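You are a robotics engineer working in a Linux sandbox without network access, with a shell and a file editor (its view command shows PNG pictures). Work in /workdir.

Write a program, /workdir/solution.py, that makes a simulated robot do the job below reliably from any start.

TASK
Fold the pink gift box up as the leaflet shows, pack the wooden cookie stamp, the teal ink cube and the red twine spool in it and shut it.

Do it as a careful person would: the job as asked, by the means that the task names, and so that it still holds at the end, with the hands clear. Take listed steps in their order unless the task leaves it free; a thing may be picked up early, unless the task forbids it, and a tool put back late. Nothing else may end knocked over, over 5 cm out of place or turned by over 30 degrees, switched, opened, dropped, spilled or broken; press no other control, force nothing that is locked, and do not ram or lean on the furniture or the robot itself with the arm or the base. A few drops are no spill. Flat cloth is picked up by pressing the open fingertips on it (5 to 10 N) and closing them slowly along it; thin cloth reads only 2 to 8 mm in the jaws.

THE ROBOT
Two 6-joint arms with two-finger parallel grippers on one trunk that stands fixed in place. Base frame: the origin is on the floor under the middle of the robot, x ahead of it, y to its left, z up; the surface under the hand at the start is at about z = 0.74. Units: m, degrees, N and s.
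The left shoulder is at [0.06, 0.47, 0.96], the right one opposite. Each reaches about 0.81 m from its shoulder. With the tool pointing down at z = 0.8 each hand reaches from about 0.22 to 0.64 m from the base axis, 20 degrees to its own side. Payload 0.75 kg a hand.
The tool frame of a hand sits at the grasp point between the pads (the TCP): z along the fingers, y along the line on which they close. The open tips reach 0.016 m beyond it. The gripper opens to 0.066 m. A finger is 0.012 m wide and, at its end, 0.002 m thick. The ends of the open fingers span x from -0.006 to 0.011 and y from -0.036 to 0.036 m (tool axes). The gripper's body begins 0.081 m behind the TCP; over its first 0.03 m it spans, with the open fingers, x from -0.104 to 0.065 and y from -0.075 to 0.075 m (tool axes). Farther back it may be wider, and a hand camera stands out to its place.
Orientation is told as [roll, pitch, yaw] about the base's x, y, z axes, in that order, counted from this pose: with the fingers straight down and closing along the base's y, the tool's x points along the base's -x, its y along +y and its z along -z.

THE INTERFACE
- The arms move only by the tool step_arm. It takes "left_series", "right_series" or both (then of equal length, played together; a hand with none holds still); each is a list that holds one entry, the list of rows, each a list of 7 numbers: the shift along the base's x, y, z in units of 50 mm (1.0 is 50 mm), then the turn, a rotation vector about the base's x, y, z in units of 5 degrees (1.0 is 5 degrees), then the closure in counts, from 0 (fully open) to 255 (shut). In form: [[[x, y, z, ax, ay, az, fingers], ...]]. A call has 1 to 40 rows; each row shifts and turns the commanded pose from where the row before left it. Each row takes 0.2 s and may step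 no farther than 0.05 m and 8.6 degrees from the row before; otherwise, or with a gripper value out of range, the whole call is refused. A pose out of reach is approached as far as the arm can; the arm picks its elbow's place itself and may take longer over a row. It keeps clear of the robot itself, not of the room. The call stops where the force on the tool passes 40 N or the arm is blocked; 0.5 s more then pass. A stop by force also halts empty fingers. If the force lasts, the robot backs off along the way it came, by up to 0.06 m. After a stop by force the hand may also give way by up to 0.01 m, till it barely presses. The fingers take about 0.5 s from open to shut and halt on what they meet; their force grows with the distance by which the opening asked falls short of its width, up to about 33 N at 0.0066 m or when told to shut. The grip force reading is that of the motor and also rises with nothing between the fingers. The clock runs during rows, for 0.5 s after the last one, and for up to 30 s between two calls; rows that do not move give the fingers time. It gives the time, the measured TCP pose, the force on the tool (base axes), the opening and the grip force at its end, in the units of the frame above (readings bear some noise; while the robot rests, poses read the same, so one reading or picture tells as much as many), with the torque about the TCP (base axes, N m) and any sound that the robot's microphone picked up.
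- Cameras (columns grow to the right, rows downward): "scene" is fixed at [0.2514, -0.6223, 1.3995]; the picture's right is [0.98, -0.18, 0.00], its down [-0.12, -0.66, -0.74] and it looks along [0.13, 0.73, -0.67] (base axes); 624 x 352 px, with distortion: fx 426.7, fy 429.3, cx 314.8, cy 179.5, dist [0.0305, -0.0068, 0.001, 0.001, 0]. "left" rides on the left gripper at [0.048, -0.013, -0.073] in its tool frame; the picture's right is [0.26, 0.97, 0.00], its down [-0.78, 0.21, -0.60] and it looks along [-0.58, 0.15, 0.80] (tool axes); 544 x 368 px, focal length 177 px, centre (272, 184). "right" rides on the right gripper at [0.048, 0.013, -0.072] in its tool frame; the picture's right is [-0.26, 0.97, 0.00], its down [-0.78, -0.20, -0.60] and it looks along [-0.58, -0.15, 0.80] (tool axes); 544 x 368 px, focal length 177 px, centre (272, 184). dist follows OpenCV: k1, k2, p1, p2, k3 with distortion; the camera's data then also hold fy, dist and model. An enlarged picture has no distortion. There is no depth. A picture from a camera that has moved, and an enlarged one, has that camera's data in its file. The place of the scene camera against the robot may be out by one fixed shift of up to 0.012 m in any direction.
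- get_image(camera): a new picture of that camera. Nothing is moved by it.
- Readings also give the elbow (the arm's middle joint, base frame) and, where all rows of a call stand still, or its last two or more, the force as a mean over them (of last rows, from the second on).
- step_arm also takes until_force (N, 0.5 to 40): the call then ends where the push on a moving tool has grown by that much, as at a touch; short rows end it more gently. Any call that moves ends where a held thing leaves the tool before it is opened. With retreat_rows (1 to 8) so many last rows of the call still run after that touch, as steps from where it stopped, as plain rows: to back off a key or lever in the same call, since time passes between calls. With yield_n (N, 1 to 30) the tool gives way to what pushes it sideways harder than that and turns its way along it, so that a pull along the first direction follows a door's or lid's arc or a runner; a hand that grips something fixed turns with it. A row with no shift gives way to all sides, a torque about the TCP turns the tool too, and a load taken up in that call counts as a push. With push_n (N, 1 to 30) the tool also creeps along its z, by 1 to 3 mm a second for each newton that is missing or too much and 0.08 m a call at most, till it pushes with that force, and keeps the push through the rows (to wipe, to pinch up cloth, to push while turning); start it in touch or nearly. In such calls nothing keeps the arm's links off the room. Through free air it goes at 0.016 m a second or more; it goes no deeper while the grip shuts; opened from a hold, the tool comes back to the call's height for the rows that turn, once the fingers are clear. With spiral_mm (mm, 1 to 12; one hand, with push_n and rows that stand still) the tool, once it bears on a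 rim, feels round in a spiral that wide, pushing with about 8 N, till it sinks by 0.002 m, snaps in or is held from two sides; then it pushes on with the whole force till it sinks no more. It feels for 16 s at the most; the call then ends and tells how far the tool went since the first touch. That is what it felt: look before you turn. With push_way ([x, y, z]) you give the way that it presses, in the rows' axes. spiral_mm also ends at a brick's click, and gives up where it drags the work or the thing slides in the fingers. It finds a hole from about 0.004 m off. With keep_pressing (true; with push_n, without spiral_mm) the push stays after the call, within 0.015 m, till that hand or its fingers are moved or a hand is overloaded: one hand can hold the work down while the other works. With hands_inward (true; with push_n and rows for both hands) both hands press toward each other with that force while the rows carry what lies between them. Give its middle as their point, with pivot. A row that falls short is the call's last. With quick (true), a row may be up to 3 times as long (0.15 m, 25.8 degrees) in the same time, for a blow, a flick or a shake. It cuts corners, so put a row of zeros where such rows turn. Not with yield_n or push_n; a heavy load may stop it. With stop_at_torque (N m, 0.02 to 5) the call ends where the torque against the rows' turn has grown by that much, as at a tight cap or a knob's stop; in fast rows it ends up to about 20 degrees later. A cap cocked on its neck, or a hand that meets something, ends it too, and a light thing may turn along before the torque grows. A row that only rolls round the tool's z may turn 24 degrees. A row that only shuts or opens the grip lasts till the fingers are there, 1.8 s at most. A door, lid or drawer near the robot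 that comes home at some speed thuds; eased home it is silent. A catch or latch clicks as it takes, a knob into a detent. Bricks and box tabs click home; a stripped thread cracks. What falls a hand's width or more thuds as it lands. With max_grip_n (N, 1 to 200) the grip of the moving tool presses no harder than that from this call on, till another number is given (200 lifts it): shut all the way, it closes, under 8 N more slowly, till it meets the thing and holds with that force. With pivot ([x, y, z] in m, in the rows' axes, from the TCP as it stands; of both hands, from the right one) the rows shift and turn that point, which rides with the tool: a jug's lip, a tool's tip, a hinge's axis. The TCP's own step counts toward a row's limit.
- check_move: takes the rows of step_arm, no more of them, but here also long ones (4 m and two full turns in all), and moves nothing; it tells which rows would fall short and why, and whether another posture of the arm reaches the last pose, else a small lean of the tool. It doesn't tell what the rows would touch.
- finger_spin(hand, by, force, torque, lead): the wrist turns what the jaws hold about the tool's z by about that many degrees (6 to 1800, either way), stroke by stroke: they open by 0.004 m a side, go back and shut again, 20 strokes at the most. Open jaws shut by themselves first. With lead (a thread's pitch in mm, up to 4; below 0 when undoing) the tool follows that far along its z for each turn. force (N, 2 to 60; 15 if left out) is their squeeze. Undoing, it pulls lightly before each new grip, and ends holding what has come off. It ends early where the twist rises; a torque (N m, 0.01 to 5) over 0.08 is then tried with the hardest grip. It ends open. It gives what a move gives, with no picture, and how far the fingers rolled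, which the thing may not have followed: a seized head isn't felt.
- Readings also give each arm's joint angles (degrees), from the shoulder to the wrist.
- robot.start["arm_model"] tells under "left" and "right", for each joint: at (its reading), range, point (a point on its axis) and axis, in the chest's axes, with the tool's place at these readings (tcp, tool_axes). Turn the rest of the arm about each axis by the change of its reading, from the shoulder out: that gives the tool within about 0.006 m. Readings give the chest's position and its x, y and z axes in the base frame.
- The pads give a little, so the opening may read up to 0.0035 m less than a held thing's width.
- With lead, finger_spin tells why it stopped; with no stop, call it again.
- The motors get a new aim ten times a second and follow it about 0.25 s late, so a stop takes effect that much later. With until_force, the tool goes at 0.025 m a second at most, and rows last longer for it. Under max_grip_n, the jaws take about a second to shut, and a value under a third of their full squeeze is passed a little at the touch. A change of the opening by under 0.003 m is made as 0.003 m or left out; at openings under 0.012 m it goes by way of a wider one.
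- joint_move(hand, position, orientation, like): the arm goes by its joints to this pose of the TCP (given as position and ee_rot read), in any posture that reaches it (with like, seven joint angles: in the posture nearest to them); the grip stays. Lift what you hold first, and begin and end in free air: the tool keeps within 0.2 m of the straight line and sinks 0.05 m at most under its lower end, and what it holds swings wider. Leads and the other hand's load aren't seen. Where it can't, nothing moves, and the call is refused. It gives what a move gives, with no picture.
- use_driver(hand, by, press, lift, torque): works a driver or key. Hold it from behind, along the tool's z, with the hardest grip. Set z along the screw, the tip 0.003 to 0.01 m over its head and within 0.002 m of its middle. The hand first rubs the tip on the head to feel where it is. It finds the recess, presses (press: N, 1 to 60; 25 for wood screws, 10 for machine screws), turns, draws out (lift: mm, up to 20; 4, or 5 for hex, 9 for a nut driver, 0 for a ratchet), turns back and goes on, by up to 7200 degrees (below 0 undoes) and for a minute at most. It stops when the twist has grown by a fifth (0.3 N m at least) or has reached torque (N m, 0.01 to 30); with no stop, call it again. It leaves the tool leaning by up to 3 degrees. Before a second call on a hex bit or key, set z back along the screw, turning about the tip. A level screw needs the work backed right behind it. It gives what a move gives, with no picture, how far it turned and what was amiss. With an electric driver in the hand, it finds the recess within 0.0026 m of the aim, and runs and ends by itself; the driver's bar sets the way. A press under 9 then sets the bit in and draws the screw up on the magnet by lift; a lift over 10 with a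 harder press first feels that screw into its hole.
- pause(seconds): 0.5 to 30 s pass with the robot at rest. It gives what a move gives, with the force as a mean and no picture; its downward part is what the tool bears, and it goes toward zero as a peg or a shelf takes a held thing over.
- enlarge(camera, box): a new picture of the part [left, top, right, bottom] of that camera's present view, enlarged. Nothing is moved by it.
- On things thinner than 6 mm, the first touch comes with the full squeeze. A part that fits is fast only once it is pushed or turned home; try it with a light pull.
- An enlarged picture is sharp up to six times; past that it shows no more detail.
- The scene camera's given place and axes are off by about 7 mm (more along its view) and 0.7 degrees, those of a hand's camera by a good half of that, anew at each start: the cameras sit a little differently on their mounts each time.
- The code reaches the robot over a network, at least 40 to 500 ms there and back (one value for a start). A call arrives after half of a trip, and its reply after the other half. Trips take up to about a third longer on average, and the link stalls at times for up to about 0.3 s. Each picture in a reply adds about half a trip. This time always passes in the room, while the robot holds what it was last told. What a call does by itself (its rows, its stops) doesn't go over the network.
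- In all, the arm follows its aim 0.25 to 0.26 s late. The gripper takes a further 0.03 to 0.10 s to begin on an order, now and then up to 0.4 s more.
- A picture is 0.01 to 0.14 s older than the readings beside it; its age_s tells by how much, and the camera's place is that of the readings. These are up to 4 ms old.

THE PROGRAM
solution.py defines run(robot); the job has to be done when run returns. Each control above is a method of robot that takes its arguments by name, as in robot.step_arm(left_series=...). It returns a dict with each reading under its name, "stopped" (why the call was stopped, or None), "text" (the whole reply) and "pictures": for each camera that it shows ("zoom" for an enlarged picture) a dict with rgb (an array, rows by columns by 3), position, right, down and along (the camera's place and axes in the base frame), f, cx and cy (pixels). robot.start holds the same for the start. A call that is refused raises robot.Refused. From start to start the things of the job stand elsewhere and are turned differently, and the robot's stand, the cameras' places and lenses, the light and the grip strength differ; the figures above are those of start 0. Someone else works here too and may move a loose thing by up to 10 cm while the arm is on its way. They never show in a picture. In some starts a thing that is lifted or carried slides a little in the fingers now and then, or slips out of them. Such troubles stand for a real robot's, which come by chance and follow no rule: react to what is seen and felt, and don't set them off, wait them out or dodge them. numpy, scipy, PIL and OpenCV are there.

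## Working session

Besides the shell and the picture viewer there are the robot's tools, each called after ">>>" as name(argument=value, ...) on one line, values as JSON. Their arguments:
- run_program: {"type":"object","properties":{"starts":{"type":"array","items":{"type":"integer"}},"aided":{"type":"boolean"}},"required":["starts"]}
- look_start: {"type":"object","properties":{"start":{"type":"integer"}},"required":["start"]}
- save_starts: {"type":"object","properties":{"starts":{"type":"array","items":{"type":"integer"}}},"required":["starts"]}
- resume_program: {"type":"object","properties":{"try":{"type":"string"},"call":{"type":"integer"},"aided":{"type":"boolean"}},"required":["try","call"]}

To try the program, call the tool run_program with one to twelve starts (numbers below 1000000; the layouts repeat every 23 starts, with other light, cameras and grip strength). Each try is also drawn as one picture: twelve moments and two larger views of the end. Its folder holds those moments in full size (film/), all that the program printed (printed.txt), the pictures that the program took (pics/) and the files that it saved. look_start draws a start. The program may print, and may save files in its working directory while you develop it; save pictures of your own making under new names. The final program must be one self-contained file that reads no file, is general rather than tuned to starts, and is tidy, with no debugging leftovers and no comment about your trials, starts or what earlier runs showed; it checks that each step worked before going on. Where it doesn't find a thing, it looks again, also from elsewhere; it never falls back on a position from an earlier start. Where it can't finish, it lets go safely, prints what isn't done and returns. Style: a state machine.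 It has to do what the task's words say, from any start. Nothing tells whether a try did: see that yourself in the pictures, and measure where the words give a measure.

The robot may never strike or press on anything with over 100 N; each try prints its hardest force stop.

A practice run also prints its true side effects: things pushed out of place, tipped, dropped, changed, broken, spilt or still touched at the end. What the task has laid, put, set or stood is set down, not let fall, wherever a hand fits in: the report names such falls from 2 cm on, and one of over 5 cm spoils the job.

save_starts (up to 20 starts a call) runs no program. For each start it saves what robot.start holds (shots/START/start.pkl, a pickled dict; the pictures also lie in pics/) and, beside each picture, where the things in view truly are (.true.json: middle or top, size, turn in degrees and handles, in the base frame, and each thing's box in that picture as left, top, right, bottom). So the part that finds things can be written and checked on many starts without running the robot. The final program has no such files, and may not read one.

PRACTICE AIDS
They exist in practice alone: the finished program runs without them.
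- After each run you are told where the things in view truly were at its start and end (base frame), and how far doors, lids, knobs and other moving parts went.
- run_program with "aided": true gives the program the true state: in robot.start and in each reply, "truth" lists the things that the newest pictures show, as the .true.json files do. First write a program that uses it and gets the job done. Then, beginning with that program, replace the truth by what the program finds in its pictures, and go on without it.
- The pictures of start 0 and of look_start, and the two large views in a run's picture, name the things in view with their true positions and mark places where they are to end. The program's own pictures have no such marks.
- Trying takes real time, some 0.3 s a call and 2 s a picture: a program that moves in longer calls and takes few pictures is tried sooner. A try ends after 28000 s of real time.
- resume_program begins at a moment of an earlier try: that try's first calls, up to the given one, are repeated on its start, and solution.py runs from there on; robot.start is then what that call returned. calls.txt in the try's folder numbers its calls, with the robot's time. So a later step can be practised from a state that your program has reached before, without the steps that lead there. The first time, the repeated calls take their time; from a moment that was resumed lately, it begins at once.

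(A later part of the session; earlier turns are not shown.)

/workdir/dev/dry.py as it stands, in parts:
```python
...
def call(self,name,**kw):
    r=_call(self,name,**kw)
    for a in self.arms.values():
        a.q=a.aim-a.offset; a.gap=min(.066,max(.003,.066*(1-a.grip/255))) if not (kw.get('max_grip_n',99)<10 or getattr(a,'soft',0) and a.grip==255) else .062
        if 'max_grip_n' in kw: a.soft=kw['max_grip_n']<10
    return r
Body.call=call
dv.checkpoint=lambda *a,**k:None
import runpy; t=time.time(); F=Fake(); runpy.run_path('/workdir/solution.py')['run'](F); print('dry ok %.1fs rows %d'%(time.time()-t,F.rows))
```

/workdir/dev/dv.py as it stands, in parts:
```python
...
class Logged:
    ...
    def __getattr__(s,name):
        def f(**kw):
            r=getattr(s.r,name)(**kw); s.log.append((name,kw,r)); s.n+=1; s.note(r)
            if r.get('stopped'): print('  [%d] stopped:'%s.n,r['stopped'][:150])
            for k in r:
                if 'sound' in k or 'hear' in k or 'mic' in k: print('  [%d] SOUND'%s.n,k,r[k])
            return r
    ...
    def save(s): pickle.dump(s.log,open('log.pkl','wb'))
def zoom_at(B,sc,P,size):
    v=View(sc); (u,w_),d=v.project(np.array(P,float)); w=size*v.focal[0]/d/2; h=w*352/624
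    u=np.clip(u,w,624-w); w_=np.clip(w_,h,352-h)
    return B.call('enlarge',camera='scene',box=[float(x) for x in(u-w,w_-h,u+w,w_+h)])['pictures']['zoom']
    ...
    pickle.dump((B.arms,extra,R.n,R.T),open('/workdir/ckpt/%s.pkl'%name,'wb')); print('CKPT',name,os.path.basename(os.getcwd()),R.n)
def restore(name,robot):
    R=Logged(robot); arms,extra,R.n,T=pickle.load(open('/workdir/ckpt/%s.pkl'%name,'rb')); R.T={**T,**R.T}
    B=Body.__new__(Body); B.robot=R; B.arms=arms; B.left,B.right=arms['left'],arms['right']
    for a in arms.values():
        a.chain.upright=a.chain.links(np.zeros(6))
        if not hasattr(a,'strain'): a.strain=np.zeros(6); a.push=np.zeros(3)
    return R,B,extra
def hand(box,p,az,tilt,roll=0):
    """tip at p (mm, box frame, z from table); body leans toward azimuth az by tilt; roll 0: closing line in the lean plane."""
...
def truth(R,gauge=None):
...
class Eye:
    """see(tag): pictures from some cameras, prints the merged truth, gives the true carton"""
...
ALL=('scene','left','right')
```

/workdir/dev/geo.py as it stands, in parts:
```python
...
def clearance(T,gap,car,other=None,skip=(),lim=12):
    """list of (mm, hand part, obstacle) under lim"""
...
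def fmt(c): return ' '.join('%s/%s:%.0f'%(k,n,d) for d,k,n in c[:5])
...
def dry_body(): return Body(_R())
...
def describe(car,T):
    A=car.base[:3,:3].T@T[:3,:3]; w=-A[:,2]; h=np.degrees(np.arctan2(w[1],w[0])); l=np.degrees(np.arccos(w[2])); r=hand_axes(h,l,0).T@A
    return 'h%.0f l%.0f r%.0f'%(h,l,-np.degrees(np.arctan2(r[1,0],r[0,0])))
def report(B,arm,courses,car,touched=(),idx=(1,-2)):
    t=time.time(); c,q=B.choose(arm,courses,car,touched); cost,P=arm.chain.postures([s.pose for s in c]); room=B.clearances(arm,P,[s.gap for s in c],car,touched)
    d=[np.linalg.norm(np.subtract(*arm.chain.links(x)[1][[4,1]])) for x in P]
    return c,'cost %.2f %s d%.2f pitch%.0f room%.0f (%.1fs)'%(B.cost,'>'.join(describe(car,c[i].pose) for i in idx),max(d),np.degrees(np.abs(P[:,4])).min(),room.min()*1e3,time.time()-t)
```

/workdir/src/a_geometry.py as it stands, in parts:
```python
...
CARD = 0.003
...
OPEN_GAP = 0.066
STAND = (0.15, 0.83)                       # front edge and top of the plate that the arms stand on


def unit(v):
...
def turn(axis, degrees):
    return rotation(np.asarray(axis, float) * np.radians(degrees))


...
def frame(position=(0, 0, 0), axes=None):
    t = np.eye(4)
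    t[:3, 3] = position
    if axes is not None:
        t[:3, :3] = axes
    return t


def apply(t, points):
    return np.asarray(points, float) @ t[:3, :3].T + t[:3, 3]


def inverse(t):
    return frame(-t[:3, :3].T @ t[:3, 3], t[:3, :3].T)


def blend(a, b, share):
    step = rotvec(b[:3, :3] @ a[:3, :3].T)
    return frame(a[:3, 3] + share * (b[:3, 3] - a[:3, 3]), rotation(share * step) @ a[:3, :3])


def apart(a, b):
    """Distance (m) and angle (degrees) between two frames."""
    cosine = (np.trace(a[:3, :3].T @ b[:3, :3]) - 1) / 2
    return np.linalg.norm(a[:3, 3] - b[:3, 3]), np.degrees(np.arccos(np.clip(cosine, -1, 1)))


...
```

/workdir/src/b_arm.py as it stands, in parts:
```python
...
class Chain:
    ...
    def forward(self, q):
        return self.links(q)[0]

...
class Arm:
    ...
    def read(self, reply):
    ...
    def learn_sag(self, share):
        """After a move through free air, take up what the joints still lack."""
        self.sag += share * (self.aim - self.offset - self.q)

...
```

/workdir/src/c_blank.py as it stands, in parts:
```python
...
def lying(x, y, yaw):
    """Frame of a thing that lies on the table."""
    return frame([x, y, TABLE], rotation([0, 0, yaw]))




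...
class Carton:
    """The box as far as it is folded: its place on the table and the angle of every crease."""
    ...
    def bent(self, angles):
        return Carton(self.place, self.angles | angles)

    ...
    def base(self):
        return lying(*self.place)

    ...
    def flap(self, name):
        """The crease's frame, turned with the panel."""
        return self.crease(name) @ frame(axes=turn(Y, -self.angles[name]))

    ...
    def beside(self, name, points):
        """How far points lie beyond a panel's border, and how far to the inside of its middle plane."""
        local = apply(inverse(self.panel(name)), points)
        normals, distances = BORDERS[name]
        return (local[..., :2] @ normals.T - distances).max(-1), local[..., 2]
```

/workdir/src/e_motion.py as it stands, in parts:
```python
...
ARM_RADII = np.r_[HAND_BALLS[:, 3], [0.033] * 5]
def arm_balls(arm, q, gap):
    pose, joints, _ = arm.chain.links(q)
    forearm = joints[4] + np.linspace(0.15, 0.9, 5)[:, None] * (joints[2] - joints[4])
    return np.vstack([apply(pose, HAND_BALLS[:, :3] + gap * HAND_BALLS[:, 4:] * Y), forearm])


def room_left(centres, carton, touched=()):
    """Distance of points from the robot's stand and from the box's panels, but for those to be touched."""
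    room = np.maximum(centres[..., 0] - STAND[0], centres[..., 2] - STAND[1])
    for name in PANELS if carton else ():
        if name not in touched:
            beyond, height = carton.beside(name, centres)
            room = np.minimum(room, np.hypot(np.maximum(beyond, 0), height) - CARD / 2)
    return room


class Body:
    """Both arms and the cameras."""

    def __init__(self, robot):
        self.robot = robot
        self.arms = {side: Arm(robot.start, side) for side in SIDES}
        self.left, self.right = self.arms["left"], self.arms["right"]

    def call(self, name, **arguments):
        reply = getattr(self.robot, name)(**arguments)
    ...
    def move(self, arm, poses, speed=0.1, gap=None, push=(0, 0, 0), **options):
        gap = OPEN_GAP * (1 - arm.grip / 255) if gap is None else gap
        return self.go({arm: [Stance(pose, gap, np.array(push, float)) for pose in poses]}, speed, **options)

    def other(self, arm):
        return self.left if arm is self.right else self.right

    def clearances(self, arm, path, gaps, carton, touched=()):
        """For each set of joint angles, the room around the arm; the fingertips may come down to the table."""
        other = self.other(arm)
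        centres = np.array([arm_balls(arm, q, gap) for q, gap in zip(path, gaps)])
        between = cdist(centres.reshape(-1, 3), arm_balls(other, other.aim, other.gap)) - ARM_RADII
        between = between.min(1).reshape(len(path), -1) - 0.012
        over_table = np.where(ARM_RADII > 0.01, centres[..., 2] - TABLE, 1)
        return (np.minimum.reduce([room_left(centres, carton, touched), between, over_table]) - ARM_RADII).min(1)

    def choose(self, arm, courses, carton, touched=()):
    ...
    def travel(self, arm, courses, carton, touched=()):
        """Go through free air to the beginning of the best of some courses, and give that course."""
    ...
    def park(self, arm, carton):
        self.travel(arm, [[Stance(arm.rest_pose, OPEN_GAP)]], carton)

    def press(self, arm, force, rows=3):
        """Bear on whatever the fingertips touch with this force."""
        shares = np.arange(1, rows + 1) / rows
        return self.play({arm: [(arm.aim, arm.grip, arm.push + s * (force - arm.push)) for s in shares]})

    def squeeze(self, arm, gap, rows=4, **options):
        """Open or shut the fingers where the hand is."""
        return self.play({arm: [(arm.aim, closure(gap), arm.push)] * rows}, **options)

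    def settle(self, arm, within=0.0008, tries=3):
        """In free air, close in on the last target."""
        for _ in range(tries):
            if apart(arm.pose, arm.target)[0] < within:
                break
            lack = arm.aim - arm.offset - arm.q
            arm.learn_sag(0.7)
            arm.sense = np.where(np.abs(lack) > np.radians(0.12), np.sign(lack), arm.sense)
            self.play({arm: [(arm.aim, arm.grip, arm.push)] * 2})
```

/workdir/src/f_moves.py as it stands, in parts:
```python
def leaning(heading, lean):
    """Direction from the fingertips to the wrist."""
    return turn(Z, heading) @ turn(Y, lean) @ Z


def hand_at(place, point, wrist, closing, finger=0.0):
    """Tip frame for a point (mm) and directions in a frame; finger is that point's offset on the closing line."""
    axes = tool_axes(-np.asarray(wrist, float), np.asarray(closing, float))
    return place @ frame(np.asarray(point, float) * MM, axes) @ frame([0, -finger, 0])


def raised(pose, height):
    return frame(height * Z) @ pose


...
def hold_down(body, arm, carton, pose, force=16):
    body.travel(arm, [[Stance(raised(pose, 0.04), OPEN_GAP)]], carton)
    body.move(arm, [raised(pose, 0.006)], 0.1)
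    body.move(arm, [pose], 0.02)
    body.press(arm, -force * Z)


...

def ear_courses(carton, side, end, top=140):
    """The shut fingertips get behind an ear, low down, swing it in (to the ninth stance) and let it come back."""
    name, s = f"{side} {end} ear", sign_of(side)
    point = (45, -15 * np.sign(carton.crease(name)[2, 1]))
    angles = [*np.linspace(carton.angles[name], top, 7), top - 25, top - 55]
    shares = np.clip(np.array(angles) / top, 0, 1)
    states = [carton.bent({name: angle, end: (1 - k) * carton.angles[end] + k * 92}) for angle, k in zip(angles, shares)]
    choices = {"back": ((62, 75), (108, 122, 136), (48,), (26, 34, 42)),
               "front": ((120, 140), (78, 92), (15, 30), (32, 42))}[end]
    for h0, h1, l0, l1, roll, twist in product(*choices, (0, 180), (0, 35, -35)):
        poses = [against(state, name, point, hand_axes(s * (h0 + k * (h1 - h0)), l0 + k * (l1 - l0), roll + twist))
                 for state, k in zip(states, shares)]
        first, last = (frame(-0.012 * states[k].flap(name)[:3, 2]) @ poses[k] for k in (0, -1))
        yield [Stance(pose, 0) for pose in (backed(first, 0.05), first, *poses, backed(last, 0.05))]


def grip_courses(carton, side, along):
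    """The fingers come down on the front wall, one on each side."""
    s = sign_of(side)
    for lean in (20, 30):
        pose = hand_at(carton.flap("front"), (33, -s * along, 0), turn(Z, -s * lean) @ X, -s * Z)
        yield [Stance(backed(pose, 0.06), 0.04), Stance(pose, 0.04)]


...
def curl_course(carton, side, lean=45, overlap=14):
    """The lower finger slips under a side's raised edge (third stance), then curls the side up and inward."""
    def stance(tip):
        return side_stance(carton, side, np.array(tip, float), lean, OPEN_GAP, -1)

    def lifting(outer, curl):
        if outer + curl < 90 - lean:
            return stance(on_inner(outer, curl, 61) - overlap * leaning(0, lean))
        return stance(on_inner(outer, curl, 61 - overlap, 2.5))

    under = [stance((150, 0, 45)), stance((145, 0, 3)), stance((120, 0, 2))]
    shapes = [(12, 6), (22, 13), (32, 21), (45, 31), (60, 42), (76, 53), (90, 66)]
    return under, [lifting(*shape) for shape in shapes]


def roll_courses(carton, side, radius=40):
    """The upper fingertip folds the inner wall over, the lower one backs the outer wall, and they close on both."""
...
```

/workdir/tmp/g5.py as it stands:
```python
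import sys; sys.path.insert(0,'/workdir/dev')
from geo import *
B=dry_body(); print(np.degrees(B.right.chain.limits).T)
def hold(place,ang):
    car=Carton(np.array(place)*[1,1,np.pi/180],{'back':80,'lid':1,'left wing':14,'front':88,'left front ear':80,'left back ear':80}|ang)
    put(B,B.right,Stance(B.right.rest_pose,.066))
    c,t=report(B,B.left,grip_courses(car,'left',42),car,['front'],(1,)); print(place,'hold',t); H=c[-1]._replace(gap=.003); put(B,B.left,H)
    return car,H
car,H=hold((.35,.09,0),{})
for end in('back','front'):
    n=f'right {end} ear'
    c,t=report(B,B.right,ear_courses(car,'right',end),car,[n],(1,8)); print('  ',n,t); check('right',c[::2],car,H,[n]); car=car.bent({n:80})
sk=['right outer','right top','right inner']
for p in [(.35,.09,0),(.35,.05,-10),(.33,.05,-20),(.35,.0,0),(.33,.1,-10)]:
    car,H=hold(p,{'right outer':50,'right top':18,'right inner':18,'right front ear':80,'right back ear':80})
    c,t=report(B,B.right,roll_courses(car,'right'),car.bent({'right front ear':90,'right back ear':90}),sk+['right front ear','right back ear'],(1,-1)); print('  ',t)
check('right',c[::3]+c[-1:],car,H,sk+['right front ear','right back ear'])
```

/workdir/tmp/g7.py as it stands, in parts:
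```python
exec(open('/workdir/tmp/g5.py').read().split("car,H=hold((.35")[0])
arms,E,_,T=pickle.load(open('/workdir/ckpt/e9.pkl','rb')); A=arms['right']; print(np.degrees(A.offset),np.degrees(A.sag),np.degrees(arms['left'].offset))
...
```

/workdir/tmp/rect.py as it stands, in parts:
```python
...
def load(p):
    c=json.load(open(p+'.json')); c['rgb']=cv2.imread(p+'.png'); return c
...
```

>>> run_program(starts=[16])

```text
start 16: the program ran to its end; ended at 13 s after 66 calls; force stops 0; side effects: none; picture: runs/028_start16/film.png
truly, at the start (base frame, m): pink gift box middle [0.382, 0.183, 0.741], turned -91.0 degrees; wooden cookie stamp middle [0.462, -0.18, 0.753], turned 105.0 degrees; pink gift box inside top [0.386, 0.183, 0.743], turned -91.0 degrees; teal ink cube middle [0.389, -0.199, 0.753], turned 105.0 degrees; red twine spool middle [0.317, -0.219, 0.753], turned 105.0 degrees; pink gift box front wall middle [0.292, 0.184, 0.741], turned to 0.0 degrees (shut 90.0, open 0.0); narrow kit tray middle [0.389, -0.199, 0.745], turned 105.0 degrees; pink gift box right front ear middle [0.292, 0.068, 0.741], turned to -0.0 degrees (shut 90.0, open 0.0); pink gift box right outer wall middle [0.381, 0.058, 0.741], turned to -0.0 degrees (shut 90.0, open 0.0); pink gift box right wall top middle [0.38, 0.023, 0.741], turned to 0.0 degrees (shut 90.0, open 0.0); pink gift box back wall middle [0.473, 0.182, 0.741], turned to -0.0 degrees (shut 90.0, open 0.0); pink gift box left front ear middle [0.294, 0.3, 0.741], turned to -0.0 degrees (shut 90.0, open 0.0); pink gift box right inner wall middle [0.38, -0.011, 0.741], turned to 0.0 degrees (shut 90.0, open 0.0); pink gift box right back ear middle [0.47, 0.066, 0.741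], turned to 0.0 degrees (shut 90.0, open 0.0); pink gift box left outer wall middle [0.383, 0.308, 0.741], turned to -0.0 degrees (shut 90.0, open 0.0); pink gift box left wall top middle [0.384, 0.343, 0.741], turned to 0.0 degrees (shut 90.0, open 0.0)
truly, at the end (base frame, m): pink gift box middle [0.382, 0.183, 0.741], turned -91.0 degrees; wooden cookie stamp middle [0.462, -0.18, 0.753], turned 105.0 degrees; pink gift box inside top [0.386, 0.183, 0.743], turned -91.0 degrees; teal ink cube middle [0.389, -0.199, 0.753], turned 105.0 degrees; red twine spool middle [0.317, -0.219, 0.753], turned 105.0 degrees; pink gift box front wall middle [0.292, 0.184, 0.741], turned to 0.0 degrees (shut 90.0, open 0.0); pink gift box right front ear middle [0.292, 0.068, 0.741], turned to -0.0 degrees (shut 90.0, open 0.0); pink gift box right outer wall middle [0.381, 0.058, 0.741], turned to -0.0 degrees (shut 90.0, open 0.0); pink gift box right wall top middle [0.38, 0.023, 0.741], turned to 0.0 degrees (shut 90.0, open 0.0); pink gift box left front ear middle [0.294, 0.3, 0.741], turned to -0.0 degrees (shut 90.0, open 0.0); pink gift box right inner wall middle [0.38, -0.011, 0.741], turned to 0.0 degrees (shut 90.0, open 0.0); pink gift box back wall middle [0.473, 0.182, 0.741], turned to -0.0 degrees (shut 90.0, open 0.0); pink gift box left outer wall middle [0.383, 0.308, 0.741], turned to -0.0 degrees (shut 90.0, open 0.0); pink gift box right back ear middle [0.47, 0.066, 0.741], turned to 0.0 degrees (shut 90.0, open 0.0); pink gift box left wall top middle [0.384, 0.343, 0.741], turned to 0.0 degrees (shut 90.0, open 0.0); pink gift box left back ear middle [0.473, 0.298, 0.741], turned to 0.0 degrees (shut 90.0, open 0.0)
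truly, parts that move: pink gift box front wall turns from 90 (shut) to 0 (open) degrees: 0 at the start, 0 to 0 on the way, 0 at the end; pink gift box right front ear turns from 90 (shut) to 0 (open) degrees: -0 at the start, -0 to -0 on the way, -0 at the end; pink gift box right outer wall turns from 90 (shut) to 0 (open) degrees: -0 at the start, -0 to -0 on the way, -0 at the end; pink gift box right wall top turns from 90 (shut) to 0 (open) degrees: 0 at the start, 0 to 0 on the way, 0 at the end; pink gift box back wall turns from 90 (shut) to 0 (open) degrees: -0 at the start, -0 to -0 on the way, -0 at the end; pink gift box left front ear turns from 90 (shut) to 0 (open) degrees: -0 at the start, -0 to -0 on the way, -0 at the end; pink gift box right inner wall turns from 90 (shut) to 0 (open) degrees: 0 at the start, 0 to 0 on the way, 0 at the end; pink gift box right back ear turns from 90 (shut) to 0 (open) degrees: 0 at the start, 0 to 0 on the way, 0 at the end
right hand would fall short: row 2, 3, 4, 5, 6, 7, 8, 9, 10, 11, 12, 13, 14, 15, 16, 17, 18, 19, 20, 21, 22 (row 2: joint 6 at its end (1 is at the shoulder); short by 0.105 m and 61.0 degrees; no clear posture reaches the last pose from here)
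right hand would fall short: row 2, 3, 4, 5, 6, 7, 8, 9, 10, 11, 12, 13, 14, 15, 16, 17, 18, 19, 20, 21, 22 (row 2: joint 6 at its end (1 is at the shoulder); short by 0.075 m and 61.0 degrees; no clear posture reaches the last pose from here)
```

```bash
cd /workdir; cat > tmp/g8.py <<'E'
import sys,re; sys.path.insert(0,'/workdir/dev')
from geo import *
out,q=pickle.load(open('/workdir/tmp/guard.pkl','rb')); B=dry_body(); car=Carton([0,0,0]); H=B.left.chain.forward(q); B.left.aim=q; B.left.gap=0
for kind,ps,t in out:
    m=re.search(r'row (\d+): ([^;]*); short by ([\d.]+)',t)
    if not m: print(kind,describe(car,ps[1]),ps[1][:3,3],t[:60]); continue
    k=int(m[1])-1
    if 'joint' in m[2]: continue
    T=blend(ps[k],ps[k-1],min(1,float(m[3])/.01)) if k>1 else ps[k]
    c=clearance(T,0,None,(H,0) if kind=='hand' else None,lim=90); c=[x for x in c if x[2]!='table']
    print(kind,describe(car,T),(T[:3,3]*1e3).round(),k,m[2][-22:],m[3],fmt(c[:3]))
E
python3 tmp/g8.py
```

```text
stand h-180 l0 r180 [330.  80. 900.] 0 uld meet the other arm 0.054 
stand h-180 l0 r-90 [235. -50. 745.] 11  meet the robot's body 0.005 cam/stand:22 body/stand:52 finger/stand:55
stand h-180 l0 r-90 [194. -50. 790.] 15  meet the robot's body 0.004 finger/stand:14 tip/stand:27 cam/stand:52
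stand h-180 l0 r-90 [186. -50. 830.] 16  meet the robot's body 0.006 tip/stand:21 finger/stand:27
stand h-180 l0 r-90 [330.  80. 900.] 0 uld meet the other arm 0.053 
stand h-180 l0 r180 [255. -50. 745.] 9  meet the robot's body 0.005 rail/stand:30 body/stand:70 cam/stand:75
stand h-180 l0 r180 [234. -50. 790.] 11  meet the robot's body 0.004 cam/stand:54 finger/stand:57 rail/stand:57
stand h-180 l0 r180 [216. -50. 830.] 13  meet the robot's body 0.006 finger/stand:44 tip/stand:52
stand h-180 l0 r-135 [330.  80. 900.] 0 uld meet the other arm 0.051 
stand h-180 l0 r-0 [254. -50. 745.] 9  meet the robot's body 0.004 rail/stand:29 body/stand:69 cam/stand:74
stand h-180 l0 r-0 [234. -50. 790.] 11  meet the robot's body 0.004 cam/stand:54 finger/stand:57 rail/stand:57
stand h-180 l0 r-0 [216. -50. 830.] 13  meet the robot's body 0.006 finger/stand:44 tip/stand:52
stand h-180 l0 r-45 [330.  80. 900.] 0 uld meet the other arm 0.056 
stand h-120 l15 r0 [250. -50. 745.] 10  meet the robot's body 0.011 d405/stand:2 rail/stand:20 mount/stand:24
stand h-120 l15 r0 [239. -50. 790.] 11  meet the robot's body 0.009 rail/stand:34 finger/stand:39 d405/stand:47
stand h-120 l15 r0 [210. -50. 830.] 14  meet the robot's body 0.011 finger/stand:29 tip/stand:36 rail/stand:74
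stand h-158 l9 r-38 [330.  80. 900.] 0 uld meet the other arm 0.039 
stand h-90 l40 r-0 [294. -50. 745.] 5  meet the robot's body 0.004 d405/stand:38 mount/stand:84
stand h-90 l40 r-0 [208. -50. 790.] 14  meet the robot's body 0.008 d405/stand:18 rail/stand:26 finger/stand:28
stand h-90 l40 r-0 [204. -50. 830.] 14  meet the robot's body 0.004 finger/stand:24 rail/stand:26 tip/stand:37
stand h-90 l40 r180 [240. -50. 745.] 11  meet the robot's body 0.012 cam/stand:27 body/stand:57 finger/stand:60
stand h-90 l40 r180 [204. -50. 790.] 14  meet the robot's body 0.004 cam/stand:11 finger/stand:24 rail/stand:26
stand h-90 l40 r180 [198. -50. 830.] 15  meet the robot's body 0.008 finger/stand:21 rail/stand:26 tip/stand:31
stand h-90 l40 r180 [240.  80. 745.] 11  meet the robot's body 0.011 cam/stand:27 body/stand:57 finger/stand:60
stand h180 l25 r0 [295. -50. 745.] 5  meet the robot's body 0.005 rail/stand:22 body/stand:46 d405/stand:59
stand h180 l25 r0 [266. -50. 790.] 8  meet the robot's body 0.006 rail/stand:16 cam/stand:46 d405/stand:49
stand h180 l25 r0 [234. -50. 830.] 11  meet the robot's body 0.004 finger/stand:38 rail/stand:56 tip/stand:62
stand h157 l14 r-23 [330.  80. 900.] 0 uld meet the other arm 0.063 
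stand h180 l25 r90 [330. -50. 745.] 1  meet the robot's body 0.026 d405/stand:21 mount/stand:62 body/stand:69
stand h180 l25 r90 [230. -50. 790.] 12  meet the robot's body 0.011 d405/stand:3 finger/stand:20 mount/stand:34
stand h180 l25 r90 [190. -50. 830.] 16  meet the robot's body 0.01 tip/stand:15 finger/stand:17 d405/stand:43
stand h134 l18 r44 [330.  80. 900.] 0 uld meet the other arm 0.088 
stand h180 l25 r-90 [277. -50. 745.] 7  meet the robot's body 0.007 cam/stand:17 body/stand:36 rail/stand:46
stand h180 l25 r-90 [227. -50. 790.] 12  meet the robot's body 0.007 cam/stand:17 finger/stand:19 rail/stand:36
stand h180 l25 r-90 [190. -50. 830.] 16  meet the robot's body 0.011 tip/stand:15 finger/stand:17 cam/stand:57
stand h180 l13 r-90 [330.  80. 900.] 0 uld meet the other arm 0.044 
hand h-90 l40 r180 [ 0.29 -0.12  0.77] every row is in reach
hand h-90 l40 r180 [ 0.35 -0.12  0.77] every row is in reach
hand h-90 l40 r180 [ 0.35 -0.12  0.85] every row is in reach
hand h-90 l40 r180 [ 0.42 -0.12  0.8 ] every row is in reach
hand h-90 l20 r90 [ 0.29 -0.12  0.77] every row is in reach
```

```bash
cd /workdir; cat >> tmp/g8.py <<'E'
print('-----')
for kind,ps,t in out:
    m=re.search(r'row (\d+): ([^;]*); short by ([\d.]+)',t)
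    if not m or 'body' not in m[2]: continue
    k=int(m[1])-1
    if k<2: continue
    T=frame([float(m[3]),0,0])@ps[k]; s=''
    for gap in(0,.066):
        C=apply(T,HAND_BALLS[:,:3]+gap*HAND_BALLS[:,4:]*Y); d=np.maximum(C[:,0]-.15,C[:,2]-.83)-HAND_BALLS[:,3]; j=d.argmin(); s+=' %3.0f %s'%(d[j]*1e3,np.int32(HAND_BALLS[j,:3]*1e3))
    print(describe(car,T),int(T[2,3]*1e3),s)
E
python3 tmp/g8.py | sed -n '/-----/,$p'
```

```text
-----
h-180 l0 r-90 745   21 [  47  -14 -108]  21 [  47  -14 -108]
h-180 l0 r-90 790   14 [ 16  13 -64]  14 [ 16  13 -64]
h-180 l0 r-90 830   21 [  9   5 -20]  21 [  9   5 -20]
h-180 l0 r180 745   28 [ -15  -59 -114]  28 [ -15  -59 -114]
h-180 l0 r180 790   53 [  47  -14 -108]  24 [-16 -13 -64]
h-180 l0 r180 830   42 [-15 -12 -46]  21 [ -9  -5 -20]
h-180 l0 r-0 745   27 [ -15   59 -114]  27 [ -15   59 -114]
h-180 l0 r-0 790   53 [  47   14 -108]  24 [-16  13 -64]
h-180 l0 r-0 830   42 [-15  12 -46]  21 [ -9   5 -20]
h-120 l15 r0 745    5 [ -91   10 -112]   5 [ -91   10 -112]
h-120 l15 r0 790   37 [ -15   59 -114]  28 [-16  13 -84]
h-120 l15 r0 830   29 [-15  12 -46]  18 [-12   8 -32]
h-90 l40 r-0 745   37 [ -91  -10 -112]  37 [ -91  -10 -112]
h-90 l40 r-0 790   23 [ -91   10 -112]  23 [ -91   10 -112]
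h-90 l40 r-0 830   27 [-15  12 -46]  24 [-16  13 -64]
h-90 l40 r180 745   28 [  47  -14 -108]  28 [  47  -14 -108]
h-90 l40 r180 790   17 [  47  -14 -108]  17 [  47  -14 -108]
h-90 l40 r180 830   21 [ 15 -12 -46]  18 [ 16 -13 -64]
h-90 l40 r180 745   27 [  47  -14 -108]  27 [  47  -14 -108]
h180 l25 r0 745   25 [ -15   59 -114]  25 [ -15   59 -114]
h180 l25 r0 790   20 [ -15   59 -114]  20 [ -15   59 -114]
h180 l25 r0 830   39 [-16  13 -64]  12 [-15  12 -46]
h180 l25 r90 790    7 [ -91  -10 -112]   7 [ -91  -10 -112]
h180 l25 r90 830   15 [-12   8 -32]  15 [-12   8 -32]
h180 l25 r-90 745   22 [  47  -14 -108]  22 [  47  -14 -108]
h180 l25 r-90 790   16 [ 16  13 -84]  16 [ 16  13 -84]
h180 l25 r-90 830   15 [ 12   8 -32]  15 [ 12   8 -32]
```

```bash
cd /workdir; python3 - <<'E'
p='src/e_motion.py'; s=open(p).read()
i=s.index('def room_left'); j=s.index('class Body')
s=s[:i]+'''def room_left(centres, carton, touched=()):
    """Distance of points from the box's panels, but for those to be touched."""
    room = np.ones(centres.shape[:-1])
    for name in PANELS if carton else ():
        if name not in touched:
            beyond, height = carton.beside(name, centres)
            room = np.minimum(room, np.hypot(np.maximum(beyond, 0), height) - CARD / 2)
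    return room


'''+s[j:]
s=s.replace('''        self.left, self.right = self.arms["left"], self.arms["right"]
''','''        self.left, self.right = self.arms["left"], self.arms["right"]
        self.blocks = []                       # frames and half sizes of the things to keep clear of
''')
s=s.replace('''        return (np.minimum.reduce([room_left(centres, carton, touched), between, over_table]) - ARM_RADII).min(1)
''','''        as_read = np.array([arm_balls(arm, q - arm.offset, OPEN_GAP) for q in path])
        stand = np.maximum(as_read[..., 0] - STAND[0], as_read[..., 2] - STAND[1]) - GUARD
        blocks = [(np.abs(apply(inverse(place), centres)) - half).max(-1) for place, half in self.blocks]
        rooms = [room_left(centres, carton, touched), between, over_table, stand, *blocks]
        return (np.minimum.reduce(rooms) - ARM_RADII).min(1)
''')
s=s.replace('''            if apart(arm.pose, arm.target)[0] < within:
                break''','''            if not within < apart(arm.pose, arm.target)[0] < 0.012:
                break''')
open(p,'w').write(s)
p='src/a_geometry.py'; s=open(p).read()
s=s.replace('''that the arms stand on
''','''that the arms stand on
GUARD = 0.022                              # the arms refuse to come nearer to it
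''');open(p,'w').write(s)
p='src/b_arm.py'; s=open(p).read()
s=s.replace("self.sag += share * (self.aim - self.offset - self.q)","self.sag = np.clip(self.sag + share * (self.aim - self.offset - self.q), -0.015, 0.015)");open(p,'w').write(s)
p='src/f_moves.py'; s=open(p).read()
s=s.replace('''((62, 75), (108, 122, 136), (48,), (26, 34, 42))''','''((62, 75), (110, 128, 146), (32, 40, 48), (24, 36))''').replace('''((120, 140), (78, 92), (15, 30), (32, 42))''','''((110, 140), (72, 90), (8, 20, 32), (30, 42))''').replace("def ear_courses(carton, side, end, top=140)","def ear_courses(carton, side, end, top=152)")
open(p,'w').write(s)
p='dev/dv.py'; s=open(p).read()
s=s.replace("    return R,B,extra\n","    B.blocks=[tray_block(R.T['narrow_kit_tray'])]\n    return R,B,extra\n")
s=s.replace("def restore(","def tray_block(t): return (lying(*t['centre'][:2],np.radians(t['yaw'])),np.array([.05,.125,.024]))\ndef restore(")
s=s.replace("            for k in r:\n","            if 'out of reach' in r.get('text',''): print('  [%d] REACH'%s.n,r['text'].split('out of reach')[1].split('(')[1][:80])\n            for k in r:\n")
open(p,'w').write(s)
E
cat > tmp/g6.py <<'E'
exec(open('/workdir/tmp/g5.py').read().split("car,H=hold((.35")[0])
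B.blocks=[tray_block({'centre':[.389,-.199],'yaw':105})]
for p in [(.35,.09,0),(.37,.11,0),(.38,.11,10),(.37,.13,-10),(.37,.21,-17),(.37,.21,-5),(.37,.18,5)]:
  car,H=hold(p,{})
  for end in('back','front'):
    n=f'right {end} ear'
    c,t=report(B,B.right,ear_courses(car,'right',end),car,[n],(1,8)); print('  ',n,t); car=car.bent({n:80})
E
python3 tmp/g6.py
```

```text
[[-175. -104.    2. -175. -105. -175.]
 [ 175.   70.  178.  175.  126.  175.]]
(0.35, 0.09, 0) hold cost 0.00 h95 l20 r84 d0.34 pitch23 room13 (0.0s)
   right back ear cost 0.19 h-75 l40 r-0>h-110 l36 r-0 d0.51 pitch15 room7 (0.8s)
   right front ear cost 0.98 h-110 l20 r-35>h-90 l42 r-35 d0.45 pitch18 room0 (0.7s)
(0.37, 0.11, 0) hold cost 0.01 h95 l20 r84 d0.34 pitch24 room13 (0.0s)
   right back ear cost 0.26 h-75 l40 r-0>h-110 l36 r-0 d0.54 pitch19 room7 (0.6s)
   right front ear cost 0.78 h-140 l8 r0>h-90 l30 r-0 d0.50 pitch31 room1 (0.7s)
(0.38, 0.11, 10) hold cost 0.00 h95 l20 r84 d0.35 pitch21 room13 (0.0s)
   right back ear cost 1.97 h-75 l40 r35>h-128 l24 r35 d0.59 pitch32 room9 (0.4s)
   right front ear cost 0.63 h-110 l32 r0>h-90 l42 r0 d0.50 pitch15 room2 (0.8s)
(0.37, 0.13, -10) hold cost 0.01 h95 l20 r84 d0.34 pitch29 room13 (0.0s)
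   right back ear cost 0.52 h-75 l40 r-35>h-110 l36 r-35 d0.51 pitch15 room3 (0.8s)
   right front ear cost 1.25 h-140 l8 r-145>h-72 l42 r-145 d0.51 pitch23 room-1 (0.8s)
(0.37, 0.21, -17) hold cost 0.01 h95 l20 r84 d0.31 pitch34 room13 (0.0s)
   right back ear cost 1.22 h-75 l40 r-0>h-110 l36 r-0 d0.57 pitch17 room6 (0.5s)
   right front ear cost 2.37 h-110 l8 r-145>h-90 l42 r-145 d0.58 pitch19 room-3 (0.9s)
(0.37, 0.21, -5) hold cost 0.01 h95 l20 r84 d0.29 pitch27 room13 (0.0s)
   right back ear cost 1.35 h-75 l40 r-0>h-110 l36 r-0 d0.58 pitch25 room6 (0.4s)
   right front ear cost 1.09 h-140 l8 r0>h-90 l42 r-0 d0.57 pitch26 room2 (0.5s)
(0.37, 0.18, 5) hold cost 0.01 h95 l20 r84 d0.29 pitch21 room13 (0.0s)
   right back ear cost 2.88 h-75 l48 r35>h-110 l36 r35 d0.59 pitch30 room3 (0.4s)
   right front ear cost 0.83 h-140 l8 r0>h-90 l42 r0 d0.54 pitch31 room2 (0.5s)
```

```bash
cd /workdir; cat >> dev/dv.py <<'E'
import copy
_body_call=Body.call
def _snap_call(self,name,**kw):
    r=_body_call(self,name,**kw); R=self.robot
    if isinstance(R,Logged): R.__dict__.setdefault('states',{})[R.n]=pickle.dumps((self.arms,R.T))
    return r
Body.call=_snap_call
def _save(s):
    pickle.dump(s.log,open('log.pkl','wb')); pickle.dump((s.__dict__.get('states',{}),s.__dict__.get('E',{})),open('states.pkl','wb'))
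Logged.save=_save
def resume(run,n,robot):
    """state after call n of a run; R.E = extras dict that is saved with every run"""
    states,E=pickle.load(open(glob.glob('/workdir/runs/%03d_*'%run)[0]+'/states.pkl','rb')); arms,T=pickle.loads(states[n])
    pickle.dump((arms,E,n,T),open('/workdir/ckpt/_tmp.pkl','wb')); R,B,E=restore('_tmp',robot); R.E=E
    return R,B,E
E
python3 - <<'E'
p='dev/dry.py'; s=open(p).read()
s=s.replace("dv.checkpoint=","""def _see(s,tag='',*a,**k):
    c=truth(s.R,s.G); c=getattr(s,'expect',None) or c
    return c
Eye.__call__=_see; Logged.save=lambda s:None
dv.checkpoint=""")
open(p,'w').write(s)
E
cat > solution.py <<'E'
import sys; sys.path.insert(0,'/workdir/dev')
from dv import *
def run(robot):
    R,B,E=restore('e7',robot); R.E=E; G,sc=E['G'],E['sc']; see=Eye(R,B,G)
    def ear(arm,car,side,end):
        name=f'{side} {end} ear'
        c=B.travel(arm,ear_courses(car,side,end),car,[name]); print(name,'cost %.2f'%B.cost)
        B.go({arm:c[1:2]},.08); B.settle(arm)
        B.go({arm:c[2:9]},.04); see('',('scene',B.other(arm).side))
        B.call('pause',seconds=4); B.go({arm:c[9:]},.04)
        return see('done',ALL)
    try:
        L,Rt=B.left,B.right
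        car=see('start',ALL)
        hold_down(B,Rt,car,hand_at(car.base,(0,-170,3),leaning(-115,30),-X),18)
        car=ear(L,car,'left','back'); car=ear(L,car,'left','front')
        B.move(Rt,[raised(Rt.target,.05)]); B.park(Rt,car); car=see('free',ALL)
        c=B.travel(L,grip_courses(car,'left',42),car,['front']); B.go({L:c[1:]},.06); B.settle(L); B.squeeze(L,0,7,max_grip_n=25)
        E['grasp']=grasp=inverse(car.flap('front'))@L.target
        car=see(('grip',L.gap))
        see.expect=goal=Carton([.365,.105,0],car.angles|{'front':89})
        B.move(L,[raised(car.bent({'front':89}).flap('front')@grasp,.003),raised(goal.flap('front')@grasp,.003),goal.flap('front')@grasp],.06,gap=0)
        B.press(L,-10*Z)
        car=see('moved',ALL)
        car=ear(Rt,car,'right','back'); car=ear(Rt,car,'right','front')
        B.park(Rt,car); car=see('free',ALL,True)
    finally: R.save()
E
python3 dev/dry.py | tail -6
```

```text
left back ear cost 0.12
left front ear cost 0.01
right back ear cost 0.20
right front ear cost 0.07
dry ok 2.8s rows 366
```

>>> resume_program(try="025_start16", call=138, aided=true)

```text
start 16: the program ran to its end; ended at 378 s after 81 calls; force stops 0; side effects: gift box front is still touched; picture: runs/029_start16/film.png
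truly, at the start (base frame, m): pink gift box middle [0.382, 0.183, 0.741], turned -91.0 degrees; wooden cookie stamp middle [0.462, -0.18, 0.753], turned 105.0 degrees; pink gift box inside top [0.386, 0.183, 0.743], turned -91.0 degrees; teal ink cube middle [0.389, -0.199, 0.753], turned 105.0 degrees; red twine spool middle [0.317, -0.219, 0.753], turned 105.0 degrees; pink gift box front wall middle [0.292, 0.184, 0.741], turned to 0.0 degrees (shut 90.0, open 0.0); narrow kit tray middle [0.389, -0.199, 0.745], turned 105.0 degrees; pink gift box right front ear middle [0.292, 0.068, 0.741], turned to -0.0 degrees (shut 90.0, open 0.0); pink gift box right outer wall middle [0.381, 0.058, 0.741], turned to -0.0 degrees (shut 90.0, open 0.0); pink gift box right wall top middle [0.38, 0.023, 0.741], turned to 0.0 degrees (shut 90.0, open 0.0); pink gift box back wall middle [0.473, 0.182, 0.741], turned to -0.0 degrees (shut 90.0, open 0.0); pink gift box left front ear middle [0.294, 0.3, 0.741], turned to -0.0 degrees (shut 90.0, open 0.0); pink gift box right inner wall middle [0.38, -0.011, 0.741], turned to 0.0 degrees (shut 90.0, open 0.0); pink gift box right back ear middle [0.47, 0.066, 0.741], turned to 0.0 degrees (shut 90.0, open 0.0); pink gift box left outer wall middle [0.383, 0.308, 0.741], turned to -0.0 degrees (shut 90.0, open 0.0); pink gift box left wall top middle [0.384, 0.343, 0.741], turned to 0.0 degrees (shut 90.0, open 0.0)
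truly, at the end (base frame, m): pink gift box middle [0.367, 0.109, 0.742], turned -89.0 degrees; wooden cookie stamp middle [0.462, -0.18, 0.753], turned 105.0 degrees; pink gift box inside top [0.371, 0.109, 0.743], turned -89.0 degrees; teal ink cube middle [0.389, -0.199, 0.753], turned 105.0 degrees; red twine spool middle [0.317, -0.219, 0.753], turned 105.0 degrees; pink gift box front wall middle [0.307, 0.108, 0.773], turned to 88.5 degrees (shut 90.0, open 0.0); pink gift box left front ear middle [0.331, 0.204, 0.772], turned to 77.6 degrees (shut 90.0, open 0.0); pink gift box left outer wall middle [0.365, 0.234, 0.742], turned to 0.6 degrees (shut 90.0, open 0.0); pink gift box left back ear middle [0.409, 0.204, 0.778], turned to 81.8 degrees (shut 90.0, open 0.0); pink gift box back wall middle [0.436, 0.111, 0.771], turned to 71.2 degrees (shut 90.0, open 0.0); pink gift box right front ear middle [0.335, 0.013, 0.772], turned to 77.7 degrees (shut 90.0, open 0.0); pink gift box left inner wall middle [0.363, 0.303, 0.744], turned to 1.0 degrees (shut 90.0, open 0.0); pink gift box left lid wing middle [0.457, 0.216, 0.858], turned to 13.6 degrees (shut 90.0, open 0.0); pink gift box lid middle [0.464, 0.111, 0.856], turned to 0.8 degrees (shut 90.0, open 0.0); pink gift box right back ear middle [0.414, 0.014, 0.778], turned to 77.5 degrees (shut 90.0, open 0.0); pink gift box right outer wall middle [0.37, -0.016, 0.742], turned to 0.0 degrees (shut 90.0, open 0.0)
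truly, parts that move: pink gift box front wall turns from 90 (shut) to 0 (open) degrees: 0 at the start, 0 to 89 on the way, 88.5 at the end; pink gift box right front ear turns from 90 (shut) to 0 (open) degrees: -0 at the start, -11.2 to 134.4 on the way, 77.7 at the end; pink gift box right outer wall turns from 90 (shut) to 0 (open) degrees: -0 at the start, -0 to -0 on the way, 0 at the end; pink gift box right wall top turns from 90 (shut) to 0 (open) degrees: 0 at the start, -0.4 to 0.2 on the way, -0.1 at the end; pink gift box back wall turns from 90 (shut) to 0 (open) degrees: -0 at the start, -0 to 76.4 on the way, 71.2 at the end; pink gift box left front ear turns from 90 (shut) to 0 (open) degrees: -0 at the start, -1 to 135.3 on the way, 77.6 at the end; pink gift box right inner wall turns from 90 (shut) to 0 (open) degrees: 0 at the start, 0 to 0.4 on the way, 0.1 at the end; pink gift box right back ear turns from 90 (shut) to 0 (open) degrees: 0 at the start, -1.2 to 134.7 on the way, 77.5 at the end
[141] start F=80 B=76 Lw=14 Rfe=-11 |372 209 -16.9 
left back ear cost 0.11
[154]  Lbe=141 |375 215 -17.2 
[159] done Lbe=82 |376 215 -17.2 
left front ear cost 0.25
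[167]  F=77 B=74 Lfe=135 |377 214 -17.6 
[172] done Lfe=78 |376 214 -17.6 
[177] free  |374 209 -17.2 
[184] ('grip', 0.002)  |374 208 -17.6 
[189] moved F=89 |365 105 -0.6 
right back ear cost 0.14
[197]  Rbe=134 |367 108 1.2 
[202] done B=71 Rbe=78 |367 108 1.2 
right front ear cost 0.21
[210]  Rfe=134 |367 108 1.2 
[215] done Rfe=78 |367 108 1.2 
[219] free F=88 B=71 Lfe=78 Lbe=82 Lw=14 Rfe=78 Rbe=78 |367 108 1.1
```

```bash
cd /workdir
cat > solution.py <<'E'
import sys; sys.path.insert(0,'/workdir/dev')
from dv import *
def run(robot):
    R,B,E=resume(29,219,robot); G,sc=E['G'],E['sc']; see=Eye(R,B,G); grasp=E['grasp']
    try:
        L,Rt=B.left,B.right; side='right'; s=-1
        car=see('start',ALL); chain=[f'{side} {n}' for n in('outer','top','inner')]
        under,curl=curl_course(car,side)
        B.travel(Rt,[under+curl],car,chain); print('cost',B.cost)
        level=L.target; pivot=car.base@frame([0,-s*.0933,0])
        B.move(L,[pivot@frame(axes=turn(X,s*6))@inverse(pivot)@level],.03,gap=0); see('tilted',ALL)
        B.go({Rt:under[1:2]},.06); B.settle(Rt); B.go({Rt:under[2:]},.04); see('under',('scene','right'))
        B.move(L,[level],.03,gap=0,push=-8*Z); see('level',('scene','right'))
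        for part in(curl[:3],curl[3:5],curl[5:]):
            B.go({Rt:part},.04); see('',('scene','right'))
        B.call('pause',seconds=4); B.go({Rt:curl[3:-1][::-1]},.05)
        B.move(Rt,[frame(car.base[:3,1]*s*.04+.03*Z)@Rt.target]); car=see('released',ALL)
    finally: R.save()
E
python3 dev/dry.py | tail -6
```

```text
cost 4.714880878890051
dry ok 0.1s rows 90
```

```bash
cd /workdir; sed -i 's/under = \[stance((150, 0, 45)), stance((145, 0, 3)), stance((120, 0, 2))\]/under = [stance((152, 0, 60)), stance((144, 0, 21)), stance((119, 0, 21))]/' src/f_moves.py; sed -i 's/turn(X,s\*6)/turn(X,s*10)/' solution.py; python3 dev/dry.py | tail -3
```

```text
cost 0.5407484609425287
dry ok 0.1s rows 88
```

>>> resume_program(try="029_start16", call=219, aided=true)

```text
start 16: the program ran to its end; ended at 413 s after 33 calls; force stops 0; side effects: gift box front is still touched; picture: runs/030_start16/film.png
truly, at the start (base frame, m): pink gift box middle [0.382, 0.183, 0.741], turned -91.0 degrees; wooden cookie stamp middle [0.462, -0.18, 0.753], turned 105.0 degrees; pink gift box inside top [0.386, 0.183, 0.743], turned -91.0 degrees; teal ink cube middle [0.389, -0.199, 0.753], turned 105.0 degrees; red twine spool middle [0.317, -0.219, 0.753], turned 105.0 degrees; pink gift box front wall middle [0.292, 0.184, 0.741], turned to 0.0 degrees (shut 90.0, open 0.0); narrow kit tray middle [0.389, -0.199, 0.745], turned 105.0 degrees; pink gift box right front ear middle [0.292, 0.068, 0.741], turned to -0.0 degrees (shut 90.0, open 0.0); pink gift box right outer wall middle [0.381, 0.058, 0.741], turned to -0.0 degrees (shut 90.0, open 0.0); pink gift box right wall top middle [0.38, 0.023, 0.741], turned to 0.0 degrees (shut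 90.0, open 0.0); pink gift box back wall middle [0.473, 0.182, 0.741], turned to -0.0 degrees (shut 90.0, open 0.0); pink gift box left front ear middle [0.294, 0.3, 0.741], turned to -0.0 degrees (shut 90.0, open 0.0); pink gift box right inner wall middle [0.38, -0.011, 0.741], turned to 0.0 degrees (shut 90.0, open 0.0); pink gift box right back ear middle [0.47, 0.066, 0.741], turned to 0.0 degrees (shut 90.0, open 0.0); pink gift box left outer wall middle [0.383, 0.308, 0.741], turned to -0.0 degrees (shut 90.0, open 0.0); pink gift box left wall top middle [0.384, 0.343, 0.741], turned to 0.0 degrees (shut 90.0, open 0.0)
truly, at the end (base frame, m): pink gift box middle [0.368, 0.109, 0.742], turned -89.0 degrees; wooden cookie stamp middle [0.462, -0.18, 0.753], turned 105.0 degrees; pink gift box inside top [0.372, 0.109, 0.743], turned -89.0 degrees; pink gift box front wall middle [0.308, 0.108, 0.773], turned to 89.2 degrees (shut 90.0, open 0.0); pink gift box left front ear middle [0.332, 0.204, 0.772], turned to 77.6 degrees (shut 90.0, open 0.0); pink gift box right inner wall middle [0.37, -0.036, 0.826], turned to 1.4 degrees (shut 90.0, open 0.0); pink gift box left outer wall middle [0.366, 0.234, 0.742], turned to 0.7 degrees (shut 90.0, open 0.0); pink gift box left back ear middle [0.41, 0.203, 0.778], turned to 81.7 degrees (shut 90.0, open 0.0); pink gift box right wall top middle [0.37, -0.026, 0.793], turned to 22.7 degrees (shut 90.0, open 0.0); pink gift box back wall middle [0.437, 0.11, 0.771], turned to 71.1 degrees (shut 90.0, open 0.0); pink gift box right lid wing middle [0.467, 0.005, 0.856], turned to 0.8 degrees (shut 90.0, open 0.0); pink gift box right front ear middle [0.336, 0.017, 0.772], turned to 86.0 degrees (shut 90.0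, open 0.0); pink gift box right outer wall middle [0.37, -0.005, 0.766], turned to 49.5 degrees (shut 90.0, open 0.0); pink gift box left inner wall middle [0.364, 0.303, 0.744], turned to 1.0 degrees (shut 90.0, open 0.0); pink gift box right back ear middle [0.414, 0.014, 0.778], turned to 77.5 degrees (shut 90.0, open 0.0); pink gift box left lid wing middle [0.458, 0.215, 0.858], turned to 13.6 degrees (shut 90.0, open 0.0)
truly, parts that move: pink gift box front wall turns from 90 (shut) to 0 (open) degrees: 0 at the start, 0 to 89.8 on the way, 89.2 at the end; pink gift box right front ear turns from 90 (shut) to 0 (open) degrees: -0 at the start, -11.2 to 134.4 on the way, 86 at the end; pink gift box right outer wall turns from 90 (shut) to 0 (open) degrees: -0 at the start, -0 to 90.4 on the way, 49.5 at the end; pink gift box right wall top turns from 90 (shut) to 0 (open) degrees: 0 at the start, -0.4 to 43.8 on the way, 22.7 at the end; pink gift box back wall turns from 90 (shut) to 0 (open) degrees: -0 at the start, -0 to 76.4 on the way, 71.1 at the end; pink gift box left front ear turns from 90 (shut) to 0 (open) degrees: -0 at the start, -0 to 77.6 on the way, 77.6 at the end; pink gift box right inner wall turns from 90 (shut) to 0 (open) degrees: 0 at the start, 0 to 12.9 on the way, 1.4 at the end; pink gift box right back ear turns from 90 (shut) to 0 (open) degrees: 0 at the start, -1.2 to 134.7 on the way, 77.5 at the end
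[222] start F=88 B=71 Lfe=78 Lbe=82 Lw=14 Rfe=78 Rbe=78 |367 108 1.0 
cost 0.5407075324393933
[227] tilted Lo=7 |366 109 -0.8 tilt8
[234] under  |366 109 -0.8 tilt8
[237] level Lo=1 Ro=9 Rt=4 Ri=4 |366 109 1.2 
[240]  Rfe=80 Ro=29 Rt=12 Ri=10 |367 108 1.0 
[243]  Rfe=88 Rbe=82 Ro=70 Rt=8 Ri=7 |367 109 1.0 
[246]  Ro=90 Rt=44 Ri=13 |367 108 1.0 
[252] released Rfe=86 Rbe=78 Ro=50 Rt=23 Ri=1 |367 108 0.8
```

```bash
cd /workdir; cat > solution.py <<'E'
import sys; sys.path.insert(0,'/workdir/dev')
from dv import *
def run(robot):
    R,B,E=resume(30,252,robot); G,sc=E['G'],E['sc']; see=Eye(R,B,G); grasp=E['grasp']
    try:
        L,Rt=B.left,B.right; side='right'; s=-1
        car=see('start',ALL); chain=[f'{side} {n}' for n in('outer','top','inner','front ear','back ear')]
        B.move(Rt,[raised(frame(-.06*Y)@Rt.target,.04)])
        see.expect=goal=Carton([.365,.06,-.1],car.angles); H=goal.base@inverse(car.base)@L.target
        B.move(L,[raised(L.target,.002),raised(H,.002),H],.05,gap=0); B.press(L,-8*Z); car=see('moved')
        c=B.travel(Rt,roll_courses(car,side),car,chain); print('cost',B.cost)
        B.go({Rt:c[1:2]},.06); B.settle(Rt)
        for part in(c[2:8],c[8:10],c[10:12],c[12:14],c[14:16],c[16:]):
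            B.go({Rt:part},.04); see((Rt.gap,Rt.force),('scene','right'))
        B.squeeze(Rt,0,6,max_grip_n=200); see(('shut',Rt.gap),('scene','right')); zoom_at(B,sc,apply(car.base,[0,s*.07,.03]),.25)
        B.call('pause',seconds=4); B.squeeze(Rt,.04,4); see('open',('scene','right'))
    finally: R.save()
E
python3 dev/dry.py | tail -6
```

```text
cost 0.02732916251707345
dry ok 0.1s rows 77
```

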